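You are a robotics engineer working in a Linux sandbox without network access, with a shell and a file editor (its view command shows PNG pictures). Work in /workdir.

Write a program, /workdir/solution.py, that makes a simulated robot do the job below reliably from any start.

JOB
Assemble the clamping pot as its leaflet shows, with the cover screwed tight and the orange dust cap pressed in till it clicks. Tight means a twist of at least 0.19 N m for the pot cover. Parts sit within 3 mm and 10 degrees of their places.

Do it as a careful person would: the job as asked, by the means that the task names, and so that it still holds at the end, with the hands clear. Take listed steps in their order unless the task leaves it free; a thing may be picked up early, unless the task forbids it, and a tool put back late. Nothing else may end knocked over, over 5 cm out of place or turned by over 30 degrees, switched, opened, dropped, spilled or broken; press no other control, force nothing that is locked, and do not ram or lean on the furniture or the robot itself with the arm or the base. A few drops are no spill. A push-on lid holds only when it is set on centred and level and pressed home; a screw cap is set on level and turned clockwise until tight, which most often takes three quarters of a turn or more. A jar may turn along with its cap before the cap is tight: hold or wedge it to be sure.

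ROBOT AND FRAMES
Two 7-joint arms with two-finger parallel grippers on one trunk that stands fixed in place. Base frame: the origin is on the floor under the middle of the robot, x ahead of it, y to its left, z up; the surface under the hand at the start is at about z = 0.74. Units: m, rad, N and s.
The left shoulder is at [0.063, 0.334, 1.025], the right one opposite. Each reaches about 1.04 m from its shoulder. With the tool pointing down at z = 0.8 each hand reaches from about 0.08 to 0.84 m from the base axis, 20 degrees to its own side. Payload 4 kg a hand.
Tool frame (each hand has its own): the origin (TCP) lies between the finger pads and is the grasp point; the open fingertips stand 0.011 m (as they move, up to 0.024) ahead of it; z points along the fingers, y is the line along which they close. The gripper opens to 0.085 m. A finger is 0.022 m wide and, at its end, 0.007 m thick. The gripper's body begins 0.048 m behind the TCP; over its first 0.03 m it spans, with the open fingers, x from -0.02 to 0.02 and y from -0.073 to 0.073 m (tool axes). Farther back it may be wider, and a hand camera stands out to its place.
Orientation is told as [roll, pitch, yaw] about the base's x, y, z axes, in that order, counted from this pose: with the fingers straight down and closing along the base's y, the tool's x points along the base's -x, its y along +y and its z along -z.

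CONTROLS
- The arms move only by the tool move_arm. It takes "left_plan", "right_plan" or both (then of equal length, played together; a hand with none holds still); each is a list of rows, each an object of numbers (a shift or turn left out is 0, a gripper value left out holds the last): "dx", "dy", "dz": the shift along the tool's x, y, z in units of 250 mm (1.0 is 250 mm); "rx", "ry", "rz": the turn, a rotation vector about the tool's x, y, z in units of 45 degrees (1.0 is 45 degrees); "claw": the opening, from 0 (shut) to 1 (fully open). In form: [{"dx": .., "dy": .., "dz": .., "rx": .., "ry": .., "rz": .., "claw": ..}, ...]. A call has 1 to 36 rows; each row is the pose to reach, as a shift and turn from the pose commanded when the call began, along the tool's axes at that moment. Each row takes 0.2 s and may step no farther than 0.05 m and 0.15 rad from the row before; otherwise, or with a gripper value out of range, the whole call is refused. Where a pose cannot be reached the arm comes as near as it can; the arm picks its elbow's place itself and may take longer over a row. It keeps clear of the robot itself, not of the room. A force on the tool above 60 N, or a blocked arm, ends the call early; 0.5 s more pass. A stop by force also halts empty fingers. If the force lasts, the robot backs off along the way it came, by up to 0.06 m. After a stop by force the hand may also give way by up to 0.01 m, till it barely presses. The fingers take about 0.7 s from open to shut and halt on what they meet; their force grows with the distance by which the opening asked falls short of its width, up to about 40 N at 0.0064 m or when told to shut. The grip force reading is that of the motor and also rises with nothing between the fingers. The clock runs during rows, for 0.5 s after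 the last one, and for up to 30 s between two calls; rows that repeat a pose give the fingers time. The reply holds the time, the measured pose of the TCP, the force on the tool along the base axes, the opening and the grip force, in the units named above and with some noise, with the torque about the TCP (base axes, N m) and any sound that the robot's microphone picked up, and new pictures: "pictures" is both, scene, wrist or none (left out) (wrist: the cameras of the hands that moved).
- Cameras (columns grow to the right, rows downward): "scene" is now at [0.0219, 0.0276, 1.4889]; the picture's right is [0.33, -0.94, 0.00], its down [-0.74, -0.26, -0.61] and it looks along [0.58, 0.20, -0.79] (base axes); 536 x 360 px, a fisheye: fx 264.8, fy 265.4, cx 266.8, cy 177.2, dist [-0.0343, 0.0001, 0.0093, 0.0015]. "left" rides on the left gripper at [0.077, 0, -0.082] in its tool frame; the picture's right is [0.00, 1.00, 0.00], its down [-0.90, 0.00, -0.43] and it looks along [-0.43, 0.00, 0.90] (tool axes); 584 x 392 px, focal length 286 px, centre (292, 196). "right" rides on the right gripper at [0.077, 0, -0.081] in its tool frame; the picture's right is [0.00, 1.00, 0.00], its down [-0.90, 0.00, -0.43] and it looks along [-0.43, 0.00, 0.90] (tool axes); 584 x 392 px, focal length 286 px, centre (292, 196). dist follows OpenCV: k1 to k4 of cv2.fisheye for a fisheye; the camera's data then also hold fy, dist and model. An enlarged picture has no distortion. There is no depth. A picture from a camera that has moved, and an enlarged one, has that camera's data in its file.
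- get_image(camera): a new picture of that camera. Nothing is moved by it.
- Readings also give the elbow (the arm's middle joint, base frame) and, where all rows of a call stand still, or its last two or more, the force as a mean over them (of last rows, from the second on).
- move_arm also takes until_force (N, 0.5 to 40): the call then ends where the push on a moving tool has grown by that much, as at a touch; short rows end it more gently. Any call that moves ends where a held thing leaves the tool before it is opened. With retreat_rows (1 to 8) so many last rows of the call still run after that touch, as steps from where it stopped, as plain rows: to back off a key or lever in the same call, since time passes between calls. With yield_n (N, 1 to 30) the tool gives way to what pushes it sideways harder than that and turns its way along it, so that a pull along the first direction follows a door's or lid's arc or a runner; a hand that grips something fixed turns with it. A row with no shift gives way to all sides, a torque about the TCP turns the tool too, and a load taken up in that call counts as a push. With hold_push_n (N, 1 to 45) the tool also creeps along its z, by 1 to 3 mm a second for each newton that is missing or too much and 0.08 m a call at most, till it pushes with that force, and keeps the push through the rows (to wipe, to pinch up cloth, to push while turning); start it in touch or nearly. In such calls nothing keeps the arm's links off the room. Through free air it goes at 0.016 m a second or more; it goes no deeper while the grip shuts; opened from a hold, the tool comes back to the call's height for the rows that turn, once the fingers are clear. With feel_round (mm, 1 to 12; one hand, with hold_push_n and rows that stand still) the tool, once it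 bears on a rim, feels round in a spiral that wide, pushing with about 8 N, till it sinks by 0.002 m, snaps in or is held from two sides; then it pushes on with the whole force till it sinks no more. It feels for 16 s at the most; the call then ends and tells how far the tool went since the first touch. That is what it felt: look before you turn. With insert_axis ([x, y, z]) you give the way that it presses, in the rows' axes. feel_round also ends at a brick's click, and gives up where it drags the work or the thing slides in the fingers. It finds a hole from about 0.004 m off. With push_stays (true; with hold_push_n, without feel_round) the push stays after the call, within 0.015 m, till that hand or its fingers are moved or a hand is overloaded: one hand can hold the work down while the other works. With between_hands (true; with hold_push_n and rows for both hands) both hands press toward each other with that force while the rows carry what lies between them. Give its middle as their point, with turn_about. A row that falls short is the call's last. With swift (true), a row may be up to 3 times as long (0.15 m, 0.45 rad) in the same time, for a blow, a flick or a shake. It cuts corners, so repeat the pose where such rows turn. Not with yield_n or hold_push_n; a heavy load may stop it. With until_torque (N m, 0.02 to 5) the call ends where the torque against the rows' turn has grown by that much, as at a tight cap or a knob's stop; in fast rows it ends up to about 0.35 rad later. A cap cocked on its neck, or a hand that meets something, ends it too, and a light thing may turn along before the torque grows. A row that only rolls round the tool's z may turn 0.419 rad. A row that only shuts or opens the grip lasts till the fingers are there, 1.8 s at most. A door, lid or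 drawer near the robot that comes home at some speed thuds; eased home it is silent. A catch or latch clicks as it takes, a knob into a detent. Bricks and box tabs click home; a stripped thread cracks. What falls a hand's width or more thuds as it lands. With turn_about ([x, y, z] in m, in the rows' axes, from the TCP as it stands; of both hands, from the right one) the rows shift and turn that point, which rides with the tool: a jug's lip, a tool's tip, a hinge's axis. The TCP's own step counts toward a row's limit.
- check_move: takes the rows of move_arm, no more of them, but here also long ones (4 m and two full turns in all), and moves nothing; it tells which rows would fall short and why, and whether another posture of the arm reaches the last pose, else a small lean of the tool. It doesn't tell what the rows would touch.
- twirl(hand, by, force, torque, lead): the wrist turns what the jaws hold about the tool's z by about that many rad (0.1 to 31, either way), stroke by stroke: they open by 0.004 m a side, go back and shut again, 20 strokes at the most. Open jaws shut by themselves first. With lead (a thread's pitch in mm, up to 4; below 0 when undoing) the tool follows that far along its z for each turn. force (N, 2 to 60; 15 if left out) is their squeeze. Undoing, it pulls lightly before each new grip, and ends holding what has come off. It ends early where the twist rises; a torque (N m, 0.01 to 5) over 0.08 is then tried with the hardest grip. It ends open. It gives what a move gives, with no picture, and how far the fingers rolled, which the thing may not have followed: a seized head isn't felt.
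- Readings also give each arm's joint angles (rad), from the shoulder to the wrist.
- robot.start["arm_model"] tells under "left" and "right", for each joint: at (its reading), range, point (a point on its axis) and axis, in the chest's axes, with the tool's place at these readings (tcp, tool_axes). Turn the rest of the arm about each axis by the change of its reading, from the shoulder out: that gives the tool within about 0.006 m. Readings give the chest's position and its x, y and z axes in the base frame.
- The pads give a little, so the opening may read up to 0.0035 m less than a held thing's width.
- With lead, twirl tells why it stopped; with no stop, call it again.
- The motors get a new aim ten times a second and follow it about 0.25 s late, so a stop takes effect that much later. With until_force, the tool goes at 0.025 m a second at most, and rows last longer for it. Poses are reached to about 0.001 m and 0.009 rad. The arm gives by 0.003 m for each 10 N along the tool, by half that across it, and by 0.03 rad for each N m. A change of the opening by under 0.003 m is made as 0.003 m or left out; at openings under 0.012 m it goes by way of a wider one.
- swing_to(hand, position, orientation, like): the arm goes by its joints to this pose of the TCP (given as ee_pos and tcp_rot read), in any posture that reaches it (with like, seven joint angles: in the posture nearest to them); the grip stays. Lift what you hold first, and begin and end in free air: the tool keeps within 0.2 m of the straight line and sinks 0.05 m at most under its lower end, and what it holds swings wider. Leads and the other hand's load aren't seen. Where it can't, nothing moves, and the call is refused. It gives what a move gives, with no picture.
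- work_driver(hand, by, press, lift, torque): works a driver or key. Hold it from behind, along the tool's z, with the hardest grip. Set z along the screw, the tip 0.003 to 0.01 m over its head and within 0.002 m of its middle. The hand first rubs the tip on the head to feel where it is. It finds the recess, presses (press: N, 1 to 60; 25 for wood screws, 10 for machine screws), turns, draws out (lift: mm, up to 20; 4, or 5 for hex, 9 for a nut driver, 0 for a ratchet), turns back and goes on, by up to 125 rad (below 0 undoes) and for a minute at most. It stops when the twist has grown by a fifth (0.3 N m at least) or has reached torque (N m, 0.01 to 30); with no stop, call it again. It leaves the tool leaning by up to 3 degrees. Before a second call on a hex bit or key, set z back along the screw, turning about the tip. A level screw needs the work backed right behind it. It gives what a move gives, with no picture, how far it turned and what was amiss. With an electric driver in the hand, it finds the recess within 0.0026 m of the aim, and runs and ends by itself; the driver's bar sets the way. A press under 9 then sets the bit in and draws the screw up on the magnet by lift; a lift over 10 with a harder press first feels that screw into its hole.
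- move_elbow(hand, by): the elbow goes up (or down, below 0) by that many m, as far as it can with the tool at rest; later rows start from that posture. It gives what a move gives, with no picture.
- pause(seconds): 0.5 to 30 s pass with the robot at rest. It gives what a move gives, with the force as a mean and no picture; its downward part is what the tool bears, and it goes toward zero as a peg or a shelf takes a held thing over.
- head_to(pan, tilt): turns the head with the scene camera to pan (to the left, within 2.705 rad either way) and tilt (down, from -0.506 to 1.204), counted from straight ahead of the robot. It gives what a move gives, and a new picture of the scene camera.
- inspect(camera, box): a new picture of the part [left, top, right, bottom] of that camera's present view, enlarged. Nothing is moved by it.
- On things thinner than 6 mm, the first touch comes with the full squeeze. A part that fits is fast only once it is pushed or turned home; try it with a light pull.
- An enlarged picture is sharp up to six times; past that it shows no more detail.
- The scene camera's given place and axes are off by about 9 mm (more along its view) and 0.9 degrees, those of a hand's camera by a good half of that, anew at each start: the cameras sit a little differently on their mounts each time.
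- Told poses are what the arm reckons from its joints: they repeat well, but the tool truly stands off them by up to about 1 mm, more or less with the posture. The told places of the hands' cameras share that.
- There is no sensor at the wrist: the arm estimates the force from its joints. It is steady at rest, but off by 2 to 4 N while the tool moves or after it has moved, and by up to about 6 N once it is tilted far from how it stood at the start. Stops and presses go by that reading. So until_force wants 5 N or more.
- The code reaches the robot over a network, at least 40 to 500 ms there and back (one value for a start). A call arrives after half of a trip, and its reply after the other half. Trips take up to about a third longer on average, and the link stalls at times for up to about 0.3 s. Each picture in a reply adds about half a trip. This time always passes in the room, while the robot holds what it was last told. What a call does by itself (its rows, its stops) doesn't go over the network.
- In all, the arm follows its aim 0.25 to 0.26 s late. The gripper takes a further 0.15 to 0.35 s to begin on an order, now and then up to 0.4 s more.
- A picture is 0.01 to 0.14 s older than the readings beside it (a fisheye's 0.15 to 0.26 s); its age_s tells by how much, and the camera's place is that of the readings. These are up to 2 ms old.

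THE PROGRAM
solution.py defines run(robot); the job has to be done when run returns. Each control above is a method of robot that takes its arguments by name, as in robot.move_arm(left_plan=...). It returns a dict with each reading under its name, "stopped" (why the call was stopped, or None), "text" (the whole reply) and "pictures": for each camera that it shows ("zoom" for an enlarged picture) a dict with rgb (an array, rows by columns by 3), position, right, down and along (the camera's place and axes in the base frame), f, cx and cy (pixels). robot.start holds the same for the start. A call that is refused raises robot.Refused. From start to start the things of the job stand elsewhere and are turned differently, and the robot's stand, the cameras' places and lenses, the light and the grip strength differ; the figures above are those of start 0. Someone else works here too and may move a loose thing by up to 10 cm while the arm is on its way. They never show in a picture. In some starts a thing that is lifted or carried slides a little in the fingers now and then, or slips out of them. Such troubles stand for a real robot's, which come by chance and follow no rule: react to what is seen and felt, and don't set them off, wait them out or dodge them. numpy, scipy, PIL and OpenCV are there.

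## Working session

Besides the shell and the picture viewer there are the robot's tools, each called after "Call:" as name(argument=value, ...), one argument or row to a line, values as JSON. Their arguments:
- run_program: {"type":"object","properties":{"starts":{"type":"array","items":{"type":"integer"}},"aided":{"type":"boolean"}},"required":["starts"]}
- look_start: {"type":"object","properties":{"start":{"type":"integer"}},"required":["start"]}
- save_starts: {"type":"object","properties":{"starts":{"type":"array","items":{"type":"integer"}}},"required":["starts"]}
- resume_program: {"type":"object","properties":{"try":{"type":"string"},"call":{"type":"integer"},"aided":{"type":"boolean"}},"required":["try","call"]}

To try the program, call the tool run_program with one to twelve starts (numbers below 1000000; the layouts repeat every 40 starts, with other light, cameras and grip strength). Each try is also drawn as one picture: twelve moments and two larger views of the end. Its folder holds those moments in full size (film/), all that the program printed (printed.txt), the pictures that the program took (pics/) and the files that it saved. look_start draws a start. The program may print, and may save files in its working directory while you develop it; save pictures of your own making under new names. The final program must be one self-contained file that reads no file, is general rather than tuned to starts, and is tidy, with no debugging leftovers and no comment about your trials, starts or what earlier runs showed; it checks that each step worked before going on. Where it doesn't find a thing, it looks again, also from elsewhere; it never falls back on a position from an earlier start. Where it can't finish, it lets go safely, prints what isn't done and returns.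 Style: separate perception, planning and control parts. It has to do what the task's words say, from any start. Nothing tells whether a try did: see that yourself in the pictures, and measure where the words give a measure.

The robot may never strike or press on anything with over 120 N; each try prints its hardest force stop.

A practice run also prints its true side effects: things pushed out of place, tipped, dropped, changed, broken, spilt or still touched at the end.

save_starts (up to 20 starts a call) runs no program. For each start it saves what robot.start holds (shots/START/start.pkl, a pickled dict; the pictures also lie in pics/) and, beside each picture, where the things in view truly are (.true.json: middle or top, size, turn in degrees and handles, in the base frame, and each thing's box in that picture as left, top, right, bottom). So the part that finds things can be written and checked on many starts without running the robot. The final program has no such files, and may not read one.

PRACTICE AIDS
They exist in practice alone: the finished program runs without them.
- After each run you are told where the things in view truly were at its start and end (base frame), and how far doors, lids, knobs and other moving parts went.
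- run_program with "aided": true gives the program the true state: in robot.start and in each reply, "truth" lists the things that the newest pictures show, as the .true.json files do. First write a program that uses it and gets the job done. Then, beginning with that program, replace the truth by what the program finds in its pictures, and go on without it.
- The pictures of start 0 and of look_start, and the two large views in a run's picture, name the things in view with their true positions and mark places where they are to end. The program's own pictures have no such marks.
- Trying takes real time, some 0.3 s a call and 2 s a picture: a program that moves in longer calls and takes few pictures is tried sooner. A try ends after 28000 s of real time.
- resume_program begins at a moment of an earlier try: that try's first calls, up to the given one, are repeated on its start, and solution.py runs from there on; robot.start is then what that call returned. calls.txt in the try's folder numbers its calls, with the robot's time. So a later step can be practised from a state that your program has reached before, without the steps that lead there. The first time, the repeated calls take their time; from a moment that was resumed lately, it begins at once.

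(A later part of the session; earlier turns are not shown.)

```bash
cd /workdir && cat src/30_planning.py
```

```text
# ======================================================================================
# Planning: reach, clearance, grips and ways
# ======================================================================================

UPPER_ARM, FOREARM, WRIST_TO_TCP = 0.4208, 0.3143, 0.3095
FULL_OPENING = 0.085
FINGER_HALF_WIDTH = 11 * MM


class Reach:
    """What one arm can do with its elbow up. `barred` lists places to which its wrist didn't get."""

    def __init__(self, shoulder):
        self.shoulder, self.barred = shoulder, []

    def wrist(self, tool):
        """Where the wrist is, counted from the shoulder."""
        return tool.p - WRIST_TO_TCP * tool.axis - self.shoulder

    def azimuth(self, point):
        return bearing(point - self.shoulder)

    def posture(self, tool):
        """Distance from shoulder to wrist, and the three wrist angles, for a pose of the tool."""
        span = self.wrist(tool)
        stretch = float(np.linalg.norm(span))
        droop = np.arccos(np.clip((stretch**2 + FOREARM**2 - UPPER_ARM**2) / (2 * stretch * FOREARM), -1, 1))
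        slope = np.arcsin(span[2] / stretch) - droop
        forearm = np.cos(slope) * heading(bearing(span)) + np.sin(slope) * UP
        hinge, level = unit(cross(forearm, tool.axis)), heading(bearing(span) + np.pi / 2)
        swivel = np.arctan2(cross(level, hinge) @ forearm, level @ hinge)
        roll = np.arctan2(cross(hinge, tool.R[:, 1]) @ tool.axis, -tool.R[:, 1] @ hinge)
        return stretch, swivel, np.arccos(np.clip(forearm @ tool.axis, -1, 1)), roll

    def strain(self, tool, headroom=0.07):
        """How awkward it is to hold a pose and to rise from it; infinite where that can't be done."""
        _, swivel, bend, roll = self.posture(tool)
        wrist = self.wrist(tool)
        stretch, across = np.linalg.norm(wrist + UP * headroom), -bearing(wrist) * np.sign(self.shoulder[1])
        placed_well = np.hypot(*wrist[:2]) > 0.28 and stretch < 0.722 and across < 1.3
        turned_well = 0.35 < bend < 1.85 and abs(roll) < 2.55 and abs(swivel) < 1.9
        if not (placed_well and turned_well) or any(np.linalg.norm(wrist - place) < 0.04 for place in self.barred):
            return np.inf
        return 20 * max(stretch - 0.68, 0) + 4 * max(across - 1.1, 0) + 0.12 * roll**2 + 0.3 * swivel**2


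def tip_ahead(width):
    """How far the fingertips stand ahead of the TCP at an opening."""
    return np.sqrt(0.05715**2 - (width / 2 - 0.0055) ** 2) - 0.0326


# Cross sections of a finger (mm): distance from its tip, thickness, half width.
FINGER = [(0, 7.2, 11), (2.5, 7.4, 11), (5, 7.8, 11), (7.5, 10.5, 11), (10, 13.5, 11), (14, 15.5, 11),
          (20, 16.5, 11), (28, 18, 12), (38, 22, 13), (48, 32, 14), (58, 34, 20)]
# Cross sections of the body, the wrist and the camera (mm, tool axes): half sides, z and middle.
HAND_BODY = [((20, 73), -48, (0, 0)), ((40, 73), -78, (0, 0)), ((42, 48), -120, (0, 0)), ((47, 47), -170, (0, 0)),
             ((50, 50), -230, (0, 0)), ((65, 65), -310, (0, 0)), ((22, 28), -74, (80, 0)), ((26, 28), -112, (86, 0))]


@cache
def hand_points(opening, grip):
    """Points on the hand, in the tool's axes, as it closes from `opening` to `grip`."""
    sections = [rectangle(half, z, at, 7)[0] for half, z, at in HAND_BODY]
    for back, thickness, half_width in FINGER:
        for side in (-1, 1):
            at = 0, side * (opening / MM + thickness) / 2
            sections.append(rectangle((half_width, thickness / 2), tip_ahead(grip) / MM - back, at, 4)[0])
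    return np.vstack(sections)


def clearance(solids, tools, points, enough):
    """For each pose of the tool, the room (up to `enough`) round points that ride with it.

    All that lies under a solid counts as solid, so a pose with room can be reached from straight
    above. Room above a solid counts double, as heights are known best and felt for.
    """
    world = np.array([tool.apply(points) for tool in tools])
    room = np.minimum(2 * (world[..., 2].min(1) - TABLE_TOP), enough)
    lowest, middle = world[..., 2].min(0), world.mean((0, 1))
    spread = np.linalg.norm((world - middle)[..., :2], axis=-1).max(0)
    for solid in solids:
        near = world[:, (lowest < solid.high + enough) & (spread + enough > solid.aside(middle))]
        if near.size:
            aside, above = solid.aside(near), 2 * (near[..., 2] - solid.high)
            apart = np.hypot(np.maximum(aside, 0), np.maximum(above, 0)) + np.minimum(np.maximum(aside, above), 0)
            room = np.minimum(room, apart.min(1))
    return room


class Grip(NamedTuple):
    """A way to hold a part: the poses of the tool that give it, and what speaks against it."""

    cost: float
    opening: float
    tools: list


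class Move(NamedTuple):
    """One arm takes a part at `pick` and lets it go at `goal`, with the tool at `place`.

    With no `opening`, the shut fingers push the part there instead.
    `replan` gives the same errand anew for that arm, once the part has been measured better.
    """

    merit: float
    arm: "Arm"
    seen: Sighting
    opening: float
    pick: Pose
    place: Pose
    goal: Pose
    replan: Callable
    final: bool = False


YAWS = np.arange(36) * np.pi / 18
PITCHES = np.arange(-5, 6) * 0.15
LEAST_ROOM = 0.7 * MM
STEEP_PITCH = np.radians(60)
LOW_SIGHT = np.radians(66)
CLOTH_OPENING = 0.045
# The fingertips' way with a fold of cloth (mm, beyond the ball and up): pinch, sweep out, lift, draw back, lay down.
CLOTH_WAY = [(-8, 0), (-26, 0), (-26, 25), (37, 25), (37, 5)]


def openings(part):
    """Openings before a grip, with their costs."""
    margins = [(0, 10), (1.0, 6), (2.0, 4)] if part.small else [(0, 15), (1.2, 8)]
    return [(cost, part.grip + margin * MM) for cost, margin in margins]


def grips_from_above(seen):
    """Grips across a part whose axis points more or less up, cheapest first."""
    part, pose = seen.part, seen.pose
    upright = Pose(pose.p, turn(arc_between(UP, pose.axis * np.sign(pose.axis[2]))))
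    asides = (0, 3, -3, 6, -6, 8, -8, 10, -10) if part.small else (0,)
    priced = []
    for (cost, opening), (tips, shallow), pitch, aside in product(openings(part), part.tips.items(), PITCHES, asides):
        lowest_corner = tips * MM - (FINGER_HALF_WIDTH - aside * MM * np.sign(pitch)) * abs(np.sin(pitch))
        off_middle = abs((-tips if part is BALL else 4) * np.sin(pitch) - aside)
        deep_enough = part is not BALL or -tips * np.cos(pitch) > 2.4
        if lowest_corner > part.ledge + 0.4 * MM and off_middle < 8.2 and deep_enough:
            priced.append((cost + shallow + 5 * abs(pitch) + 0.2 * off_middle, opening, tips, pitch, aside))
    for cost, opening, tips, pitch, aside in sorted(priced):
        back = Pose([aside * MM, 0, -tip_ahead(part.grip)])
        yield Grip(cost, opening, [upright @ Pose(UP * tips * MM, attitude(yaw, pitch)) @ back for yaw in YAWS])


def grips_of_lying(seen):
    """Grips straight down on a lying spring, cheapest first."""
    yaws = bearing(seen.pose.axis) + np.array([0, np.pi])
    choices = product(openings(SPRING), (-3, -1), (0, 0.2, -0.2, 0.4, -0.4), (0, 5, -5, 10, -10))
    priced = [(cost + 0.6 * (tips + 3) + 5 * abs(pitch) + 0.15 * abs(aside), opening, tips, pitch, aside)
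              for (cost, opening), tips, pitch, aside in choices]
    for cost, opening, tips, pitch, aside in sorted(priced):
        back = Pose([aside * MM, 0, -tip_ahead(SPRING.grip)])
        yield Grip(cost, opening, [Pose(seen.pose.p + UP * tips * MM, attitude(yaw, pitch)) @ back for yaw in yaws])


def grips_to_raise(seen):
    """Slanting grips on one end of a lying spring, from which the hand can stand it on the other."""
    corner = Pose([FINGER_HALF_WIDTH, 0, -tip_ahead(SPRING.grip)])
    yaws = bearing(seen.pose.axis) + np.array([0, np.pi])
    tools = [Pose(seen.pose.p + 5 * MM * heading(yaw) - 4.3 * MM * UP, attitude(yaw, STEEP_PITCH)) for yaw in yaws]
    yield Grip(0.0, SPRING.grip + 10 * MM, [tool @ corner for tool in tools])


def grips_on_head(seen):
    """Slanting grips on a fallen dust cap, with one corner of the fingertips close to its flange."""
    axes, yaw = turn(arc_between(UP, seen.pose.axis)), bearing(seen.pose.axis)
    pads = [Pose([side * (FINGER_HALF_WIDTH - 4.2 * MM), 0, 4.2 * MM - tip_ahead(CAP.grip)]) for side in (-1, 1)]
    for slant, height in [(0.5, 7), (0.75, 7), (1.0, 7), (1.25, 7), (1.55, 7), (1.85, 8.5)]:
        head, leans = seen.pose.apply(UP * height * MM), [attitude(yaw, -slant), attitude(yaw + np.pi, slant)]
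        yield Grip(slant, CAP.grip + 15 * MM, [Pose(head, axes @ lean) @ pad for lean, pad in zip(leans, pads)])


# For a fallen part: the grips that stand it up, and those that lay it down elsewhere.
FALLEN_GRIPS = {SPRING: (grips_to_raise, grips_of_lying), CAP: (grips_on_head, grips_on_head)}


def goal_poses(seen, pick, target):
    """The poses that a part gripped at `pick` may take at a target, turned about the vertical."""
    axis = seen.pose.axis
    if target.tilt > np.pi / 4:
        swung = turn(UP * (bearing(target.axis) - bearing(axis))) @ seen.pose.R
        axes = turn(arc_between(swung[:, 2], target.axis)) @ swung
        return [Pose(target.p, turn(UP * yaw) @ axes) for yaw in ((0, np.pi) if seen.part is SPRING else (0,))]
    if seen.part is SPRING and axis @ pick.axis > 0:
        axis = -axis
    axes = turn(arc_between(axis, target.axis)) @ seen.pose.R
    if seen.part is CAGE:
        return [Pose(target.p, turn(UP * yaw) @ target.R) for yaw in YAWS[::12]]
    return [Pose(target.p, turn(UP * yaw) @ axes) for yaw in YAWS]


def approach_effort(bench, arm, tool):
    """The cost of bringing an arm to a grip; one like a grip that has missed costs more."""
    alike = sum(gap(tool.p, miss.p) < 0.02 and abs(tool.R[:, 1] @ miss.R[:, 1]) > 0.8 for miss in bench.misses)
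    return 0.25 * angle_between(arm.aim.R, tool.R) + 0.8 * arm.parked + 3 * alike


def plan_transfer(bench, arms, seen, target, grips):
    """The best move that takes a part to a target with one of these grips, or None."""
    solids, part, best = bench.solids(without=seen), seen.part, None

    def rate(arm, tools, points, enough, effort):
        merits = np.array([-arm.reach.strain(tool) - effort(tool) for tool in tools])
        able = np.flatnonzero(np.isfinite(merits))
        if len(able):
            room = clearance(solids, [tools[k] for k in able], points, enough)
            merits[able] += np.where(room < LEAST_ROOM, -np.inf, (room - enough) / MM)
        return merits

    arms = [arm for arm in arms if max(gap(arm.reach.shoulder, p) for p in (seen.pose.p, target.p)) < 0.92]
    for grip in grips(seen):
        if best and best.merit > -grip.cost - 0.5:
            break
        points = hand_points(grip.opening, part.grip)
        for arm in arms:
            picks = rate(arm, grip.tools, points, 4 * MM, lambda tool: approach_effort(bench, arm, tool))
            for k in np.argsort(-picks)[: 8 if part is CAGE else 1]:
                if not np.isfinite(picks[k]):
                    break
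                pick = grip.tools[k]
                goals, hold = goal_poses(seen, pick, target), seen.pose.inverse() @ pick
                parting = hand_points(parting_width(part), part.grip)
                places = rate(arm, [goal @ hold for goal in goals], parting, 3 * MM,
                              lambda tool: 0.1 * angle_between(pick.R, tool.R))
                merit, goal = picks[k] + places.max() - grip.cost, goals[places.argmax()]
                if np.isfinite(merit) and (best is None or merit > best.merit):
                    replan = partial(plan_transfer, bench, [arm], seen, target, grips)
                    best = Move(merit, arm, seen, grip.opening, pick, goal @ hold, goal, replan)
    return best


def parting_width(part):
    """How far the fingers open to let a part go."""
    return part.grip + (6 if part.small else 10) * MM


def free_spots(bench, arms, seen):
    """Places on the board with room round them and in reach of both arms, best first."""
    x, y = np.meshgrid(np.arange(-0.15, 0.1, 0.02), np.arange(-0.28, 0.29, 0.02))
    spots = bench.base.apply(np.stack([x.ravel(), y.ravel(), 0 * x.ravel()], axis=1))
    slab, *solids = bench.solids(without=seen)
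    room = np.min([-slab.aside(spots) + 0.01] + [solid.aside(spots) for solid in solids], axis=0) - seen.part.radius
    far = np.max([np.linalg.norm((spots - arm.reach.shoulder)[:, :2], axis=1) for arm in arms], axis=0)
    carried = np.linalg.norm(spots - seen.pose.p, axis=1)
    merits, chosen = np.minimum(room, 0.05) - 0.4 * np.maximum(far - 0.67, 0) - 0.02 * carried, []
    for k in np.argsort(-merits):
        if len(chosen) < 6 and room[k] > 0.012 and all(gap(spots[k], spot) > 0.05 for spot in chosen):
            chosen.append(spots[k])
    return chosen


def plan_set_aside(bench, arms, seen, grips, seat=None):
    """A move that stands a part on a free spot, from which one more can take it to a given seat."""
    for spot in free_spots(bench, arms, seen):
        move = plan_transfer(bench, arms, seen, Pose(spot + UP * seen.part.half_height), grips)
        if move and (seat is None or plan_onward(bench, arms, seen, move.goal, seat)):
            return move
    return None


def plan_put_down(bench, arm, held):
    """Where a held part can be put down safely, standing or lying as it is nearest to."""
    pose = held.pose
    axes = pose.R if held.lies else turn(arc_between(pose.axis * np.sign(pose.axis[2]), UP)) @ pose.R
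    return Pose(free_spots(bench, [arm], held)[0] + UP * held.part.stance(axes), axes)


def plan_onward(bench, arms, seen, pose, seat):
    """The move to the seat that would follow once a part stands at `pose`."""
    there = Sighting(seen.part, pose)
    return plan_transfer(bench.with_moved(seen, there), arms, there, seat, grips_from_above)


def plan_raising(bench, arms, seen, seat):
    """A move that stands a fallen part up, or first lays it where and how that can be done."""
    part, (to_raise, to_lay) = seen.part, FALLEN_GRIPS[seen.part]
    if part is CAP or (abs(seen.pose.p[2] - SPRING.radius - BOARD_TOP) < 2 * MM and seen.pose.tilt > 1.5):
        move = plan_set_aside(bench, arms, seen, to_raise, seat)
        if move and move.merit > -6:
            return move
    for spot in free_spots(bench, arms, seen):
        options = []
        for yaw in YAWS[:18:2] if part is SPRING else YAWS[::3]:
            axes = tipped(FALLEN_TILTS[part][0], yaw)
            there = Sighting(part, Pose(spot + UP * part.stance(axes), axes))
            raising = plan_set_aside(bench.with_moved(seen, there), arms, there, to_raise)
            if raising and raising.merit > -5:
                options.append((raising.merit, there.pose))
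        for _, pose in sorted(options, key=lambda option: -option[0]):
            move = plan_transfer(bench, arms, seen, pose, to_lay)
            if move:
                return move
    return None


def lanes_into_the_open(bench, seen):
    """Straight lanes, as rows of points, along which a small part can roll to where it has room."""
    level = bench.support(seen.pose.p, seen.part)
    walls = [solid for solid in bench.solids(without=seen) if solid.high > level + 2 * MM]
    for yaw in bench.base.yaw + YAWS:
        lane = seen.pose.p + np.arange(0, 0.14, 5 * MM)[:, None] * heading(yaw)
        room = np.min([wall.aside(lane) for wall in walls], axis=0) - seen.part.radius
        end = np.argmax(room > 0.016)
        if end and room[:end].min() > -1.5 * MM and bench.support(lane[end], seen.part) == level:
            yield lane[: end + 1]


def plan_push(bench, arms, seen):
    """A move that pushes a small part that is hemmed in out into the open, or None."""
    solids, options, best = bench.solids(without=seen), [], None
    leading_corner = Pose([FINGER_HALF_WIDTH, 0, tip_ahead(0.0)])
    for lane, arm, lean in product(lanes_into_the_open(bench, seen), arms, (0, 0.2, 0.4)):
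        yaw = bearing(lane[-1] - lane[0])
        for aside, tips in product(range(-4, 5), (-3, -1, 1)):
            behind = turn(UP * yaw) @ [-seen.part.half_height - (5 + 10 * lean) * MM, aside * MM, tips * MM]
            hand = Pose(behind, attitude(yaw + np.pi, -lean)) @ leading_corner.inverse()
            first, last = hand.shifted(lane[0]), hand.shifted(lane[-1])
            cost = max(map(arm.reach.strain, (first, last))) + approach_effort(bench, arm, first)
            options.append((cost + 4 * lean + 0.1 * (len(lane) + abs(aside) + tips), arm, hand, lane))
    for cost, arm, hand, lane in sorted(options, key=lambda option: option[0]):
        if np.isinf(cost) or best and best.merit > -cost:
            break
        tools = [hand.shifted(point) for point in lane]
        room = clearance(solids, tools, hand_points(0.0, 0.0), 2.5 * MM).min()
        merit = (room - 2.5 * MM) / MM - cost
        if room > LEAST_ROOM and (best is None or merit > best.merit):
            replan = partial(plan_push, bench, [arm], seen)
            best = Move(merit, arm, seen, 0.0, tools[0], tools[-1], Pose(lane[-1], seen.pose.R), replan)
    return best


def plan_uncovering(bench, arms, point, yaw):
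    """An arm and the way of its tool to take a fold of cloth, which is open against `yaw`, off a ball; or None."""
    solids, tips, options = bench.solids(clutter=False), Pose([0, 0, tip_ahead(0.0)]), []
    for lean, arm, side in product(np.arange(0.3, 0.9, 0.1), arms, (-1, 1)):
        axes = turn(-lean * heading(yaw + np.pi / 2)) @ attitude(yaw + side * np.pi / 2)
        pinch = Pose(point, axes).raised(MM + 0.03 * np.sin(lean)) @ tips.inverse()
        way = [pinch.shifted((beyond * heading(yaw) + up * UP) * MM) for beyond, up in CLOTH_WAY]
        options.append((max(map(arm.reach.strain, way)) + 4 * lean + 0.5 * arm.parked, arm, way))
    for cost, arm, way in sorted(options, key=lambda option: option[0]):
        if np.isfinite(cost) and clearance(solids, way[:1], hand_points(CLOTH_OPENING, 0.0), MM)[0] > LEAST_ROOM:
            return arm, way
    return None


def plan_next_move(bench, arms, seen, seat):
    """The next move on a part's way to its seat; that may be to clear another part off it."""
    riders = bench.riders(seen)
    if not riders:
        if seen.lies:
            move = plan_raising(bench, arms, seen, seat)
        else:
            move = plan_transfer(bench, arms, seen, seat, grips_from_above)
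            if move is None or move.merit < -5:
                relay = plan_set_aside(bench, arms, seen, grips_from_above, seat)
                if relay and (move is None or relay.merit > move.merit + 2):
                    return relay
            move = move and move._replace(final=True)
        if (seen.part is BALL or seen.part.small and seen.lies) and (move is None or move.merit < -9):
            move = plan_push(bench, arms, seen) or move
        if move:
            return move
    for other in riders or bench.neighbours(seen):
        if other.lies:
            move = plan_raising(bench, arms, other, None)
        else:
            move = plan_set_aside(bench, arms, other, grips_from_above)
        if move:
            return move
    return None


def tool_for(goal, tool, held, part):
    """The pose of the tool nearest in attitude to `tool` that brings a held part to its goal."""
    axes = turn(arc_between(tool.R @ held.axis, goal.axis)) @ tool.R
    if part is CAGE:
        axes = turn(UP * wrap(goal.yaw - bearing(axes @ held.R[:, 0]), 2 * np.pi / 3)) @ axes
    return Pose(goal.p - axes @ held.p, axes)


def plan_view(arm, solids, point, distance, yaw, slant, pitch):
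    """A pose of the tool from which its camera sees a point, `slant` short of the tool's axis, or None.

    The tool leans where the point is far or near, and keeps farther off where things are in the way.
    """
    points = hand_points(FULL_OPENING, FULL_OPENING)
    for farther, lean in product((0, 0.03, 0.06), sorted(np.arange(-8, 13) * 0.06, key=abs)):
        axes = turn(-lean * heading(arm.reach.azimuth(point) + np.pi / 2)) @ attitude(yaw, pitch)
        sight = axes @ [-np.sin(slant), 0, np.cos(slant)]
        tool = Pose(point - (distance + farther) * sight - axes @ arm.mount.p, axes)
        if np.isfinite(arm.reach.strain(tool, 0.02)) and clearance(solids, [tool], points, 0.02)[0] > 0.015:
            return tool
    return None


def plan_low_view(arms, solids, point, yaw):
    """An arm and a pose of its tool from which its camera sees a point from low down, looking towards `yaw`."""
    points, options = hand_points(FULL_OPENING, FULL_OPENING), []
    sight = np.sin(LOW_SIGHT) * heading(yaw) - np.cos(LOW_SIGHT) * UP
    for arm, lean, aside, twist in product(arms, np.arange(0.2, 1.1, 0.15), (-0.8, -0.4, 0, 0.4, 0.8), YAWS[::2]):
        axes = turn(-lean * heading(yaw + aside + np.pi / 2)) @ attitude(twist)
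        column, row = arm.lens.pixels(sight @ axes @ arm.mount.R) / arm.lens.size
        if 0.17 < column < 0.83 and 0.17 < row < 0.45:
            for distance in (0.22, 0.26, 0.3, 0.35):
                tool = Pose(point - distance * sight - axes @ arm.mount.p, axes)
                options.append((arm.reach.strain(tool) + 10 * distance + 0.5 * arm.parked, arm, tool))
    for cost, arm, tool in sorted(options, key=lambda option: option[0]):
        if np.isfinite(cost) and clearance(solids, [tool], points, 0.02)[0] > 0.015:
            return arm, tool
    return None


def raised_clear(solids, tool, points, room, least):
    """The pose straight above `tool`, by `least` or more, at which the points have this much room."""
    above = [tool.raised(rise) for rise in np.arange(least, 0.15, 2 * MM)]
    clear = clearance(solids, above, points, room) >= room
    return above[np.argmax(clear)] if clear.any() else above[0]


def between(reach, start, goal, step):
    """Poses from start to goal at most `step` apart, turning the way round that the wrist allows."""
    (lean, yaw), (lean_to, yaw_to) = lean_and_yaw(start.R), lean_and_yaw(goal.R)

    def line(spin):
        swing = abs(spin) + np.linalg.norm(lean_to - lean)
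        count = int(np.ceil(max(np.linalg.norm(goal.p - start.p) / step, swing / 0.14, 1)))
        return [
            Pose((1 - k) * start.p + k * goal.p, turn((1 - k) * lean + k * lean_to) @ attitude(yaw + k * spin))
            for k in np.arange(1, count + 1) / count
        ]

    spin = wrap(yaw_to - yaw)
    roll = np.unwrap([reach.posture(pose)[3] for pose in [start] + line(spin)])[-1]
    return line(spin + wrap(roll) - roll)


def least_heights(solids, tools, points, aside, above):
    """For each pose of the tool, the lowest height at which points that ride with it pass over all solids."""
    world = np.array([tool.apply(points) for tool in tools])
    ground = np.full(world.shape[:2], TABLE_TOP)
    for solid in solids:
        ground = np.maximum(ground, np.where(solid.aside(world) < aside, solid.high, 0))
    return np.array([tool.p[2] for tool in tools]) + (ground + above - world[..., 2]).max(1)


def plan_route(reach, solids, start, goal, points, step, above):
    """Poses along a low way from start to goal, on which the points stay well above all solids.

    The way bends towards the robot where it would else have to climb.
    """
    options = []
    for bend in (0, 0.06, 0.12, 0.18):
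        corners = [start, start.shifted([-bend, 0, 0]), goal.shifted([-bend, 0, 0]), goal] if bend else [start, goal]
        way = [start] + [pose for a, b in zip(corners, corners[1:]) for pose in between(reach, a, b, step)]
        needed = np.maximum(least_heights(solids, way, points, 0.01 + step / 2, above), min(start.p[2], goal.p[2]))
        climb = max(needed.max() - max(start.p[2], goal.p[2]) - 0.04, 0)
        needed[[0, -1]] = np.maximum(needed[[0, -1]], [start.p[2], goal.p[2]])
        rows = np.arange(len(way))
        heights = (needed - 0.7 * step * abs(rows - rows[:, None])).max(1)
        options.append((climb + bend / 10, [pose.at_height(z) for pose, z in zip(way, heights)]))
        if not climb:
            break
    way = min(options, key=lambda option: option[0])[1]
    return between(reach, start, way[0], step / 2) + way + between(reach, way[-1], goal, step / 2)
```

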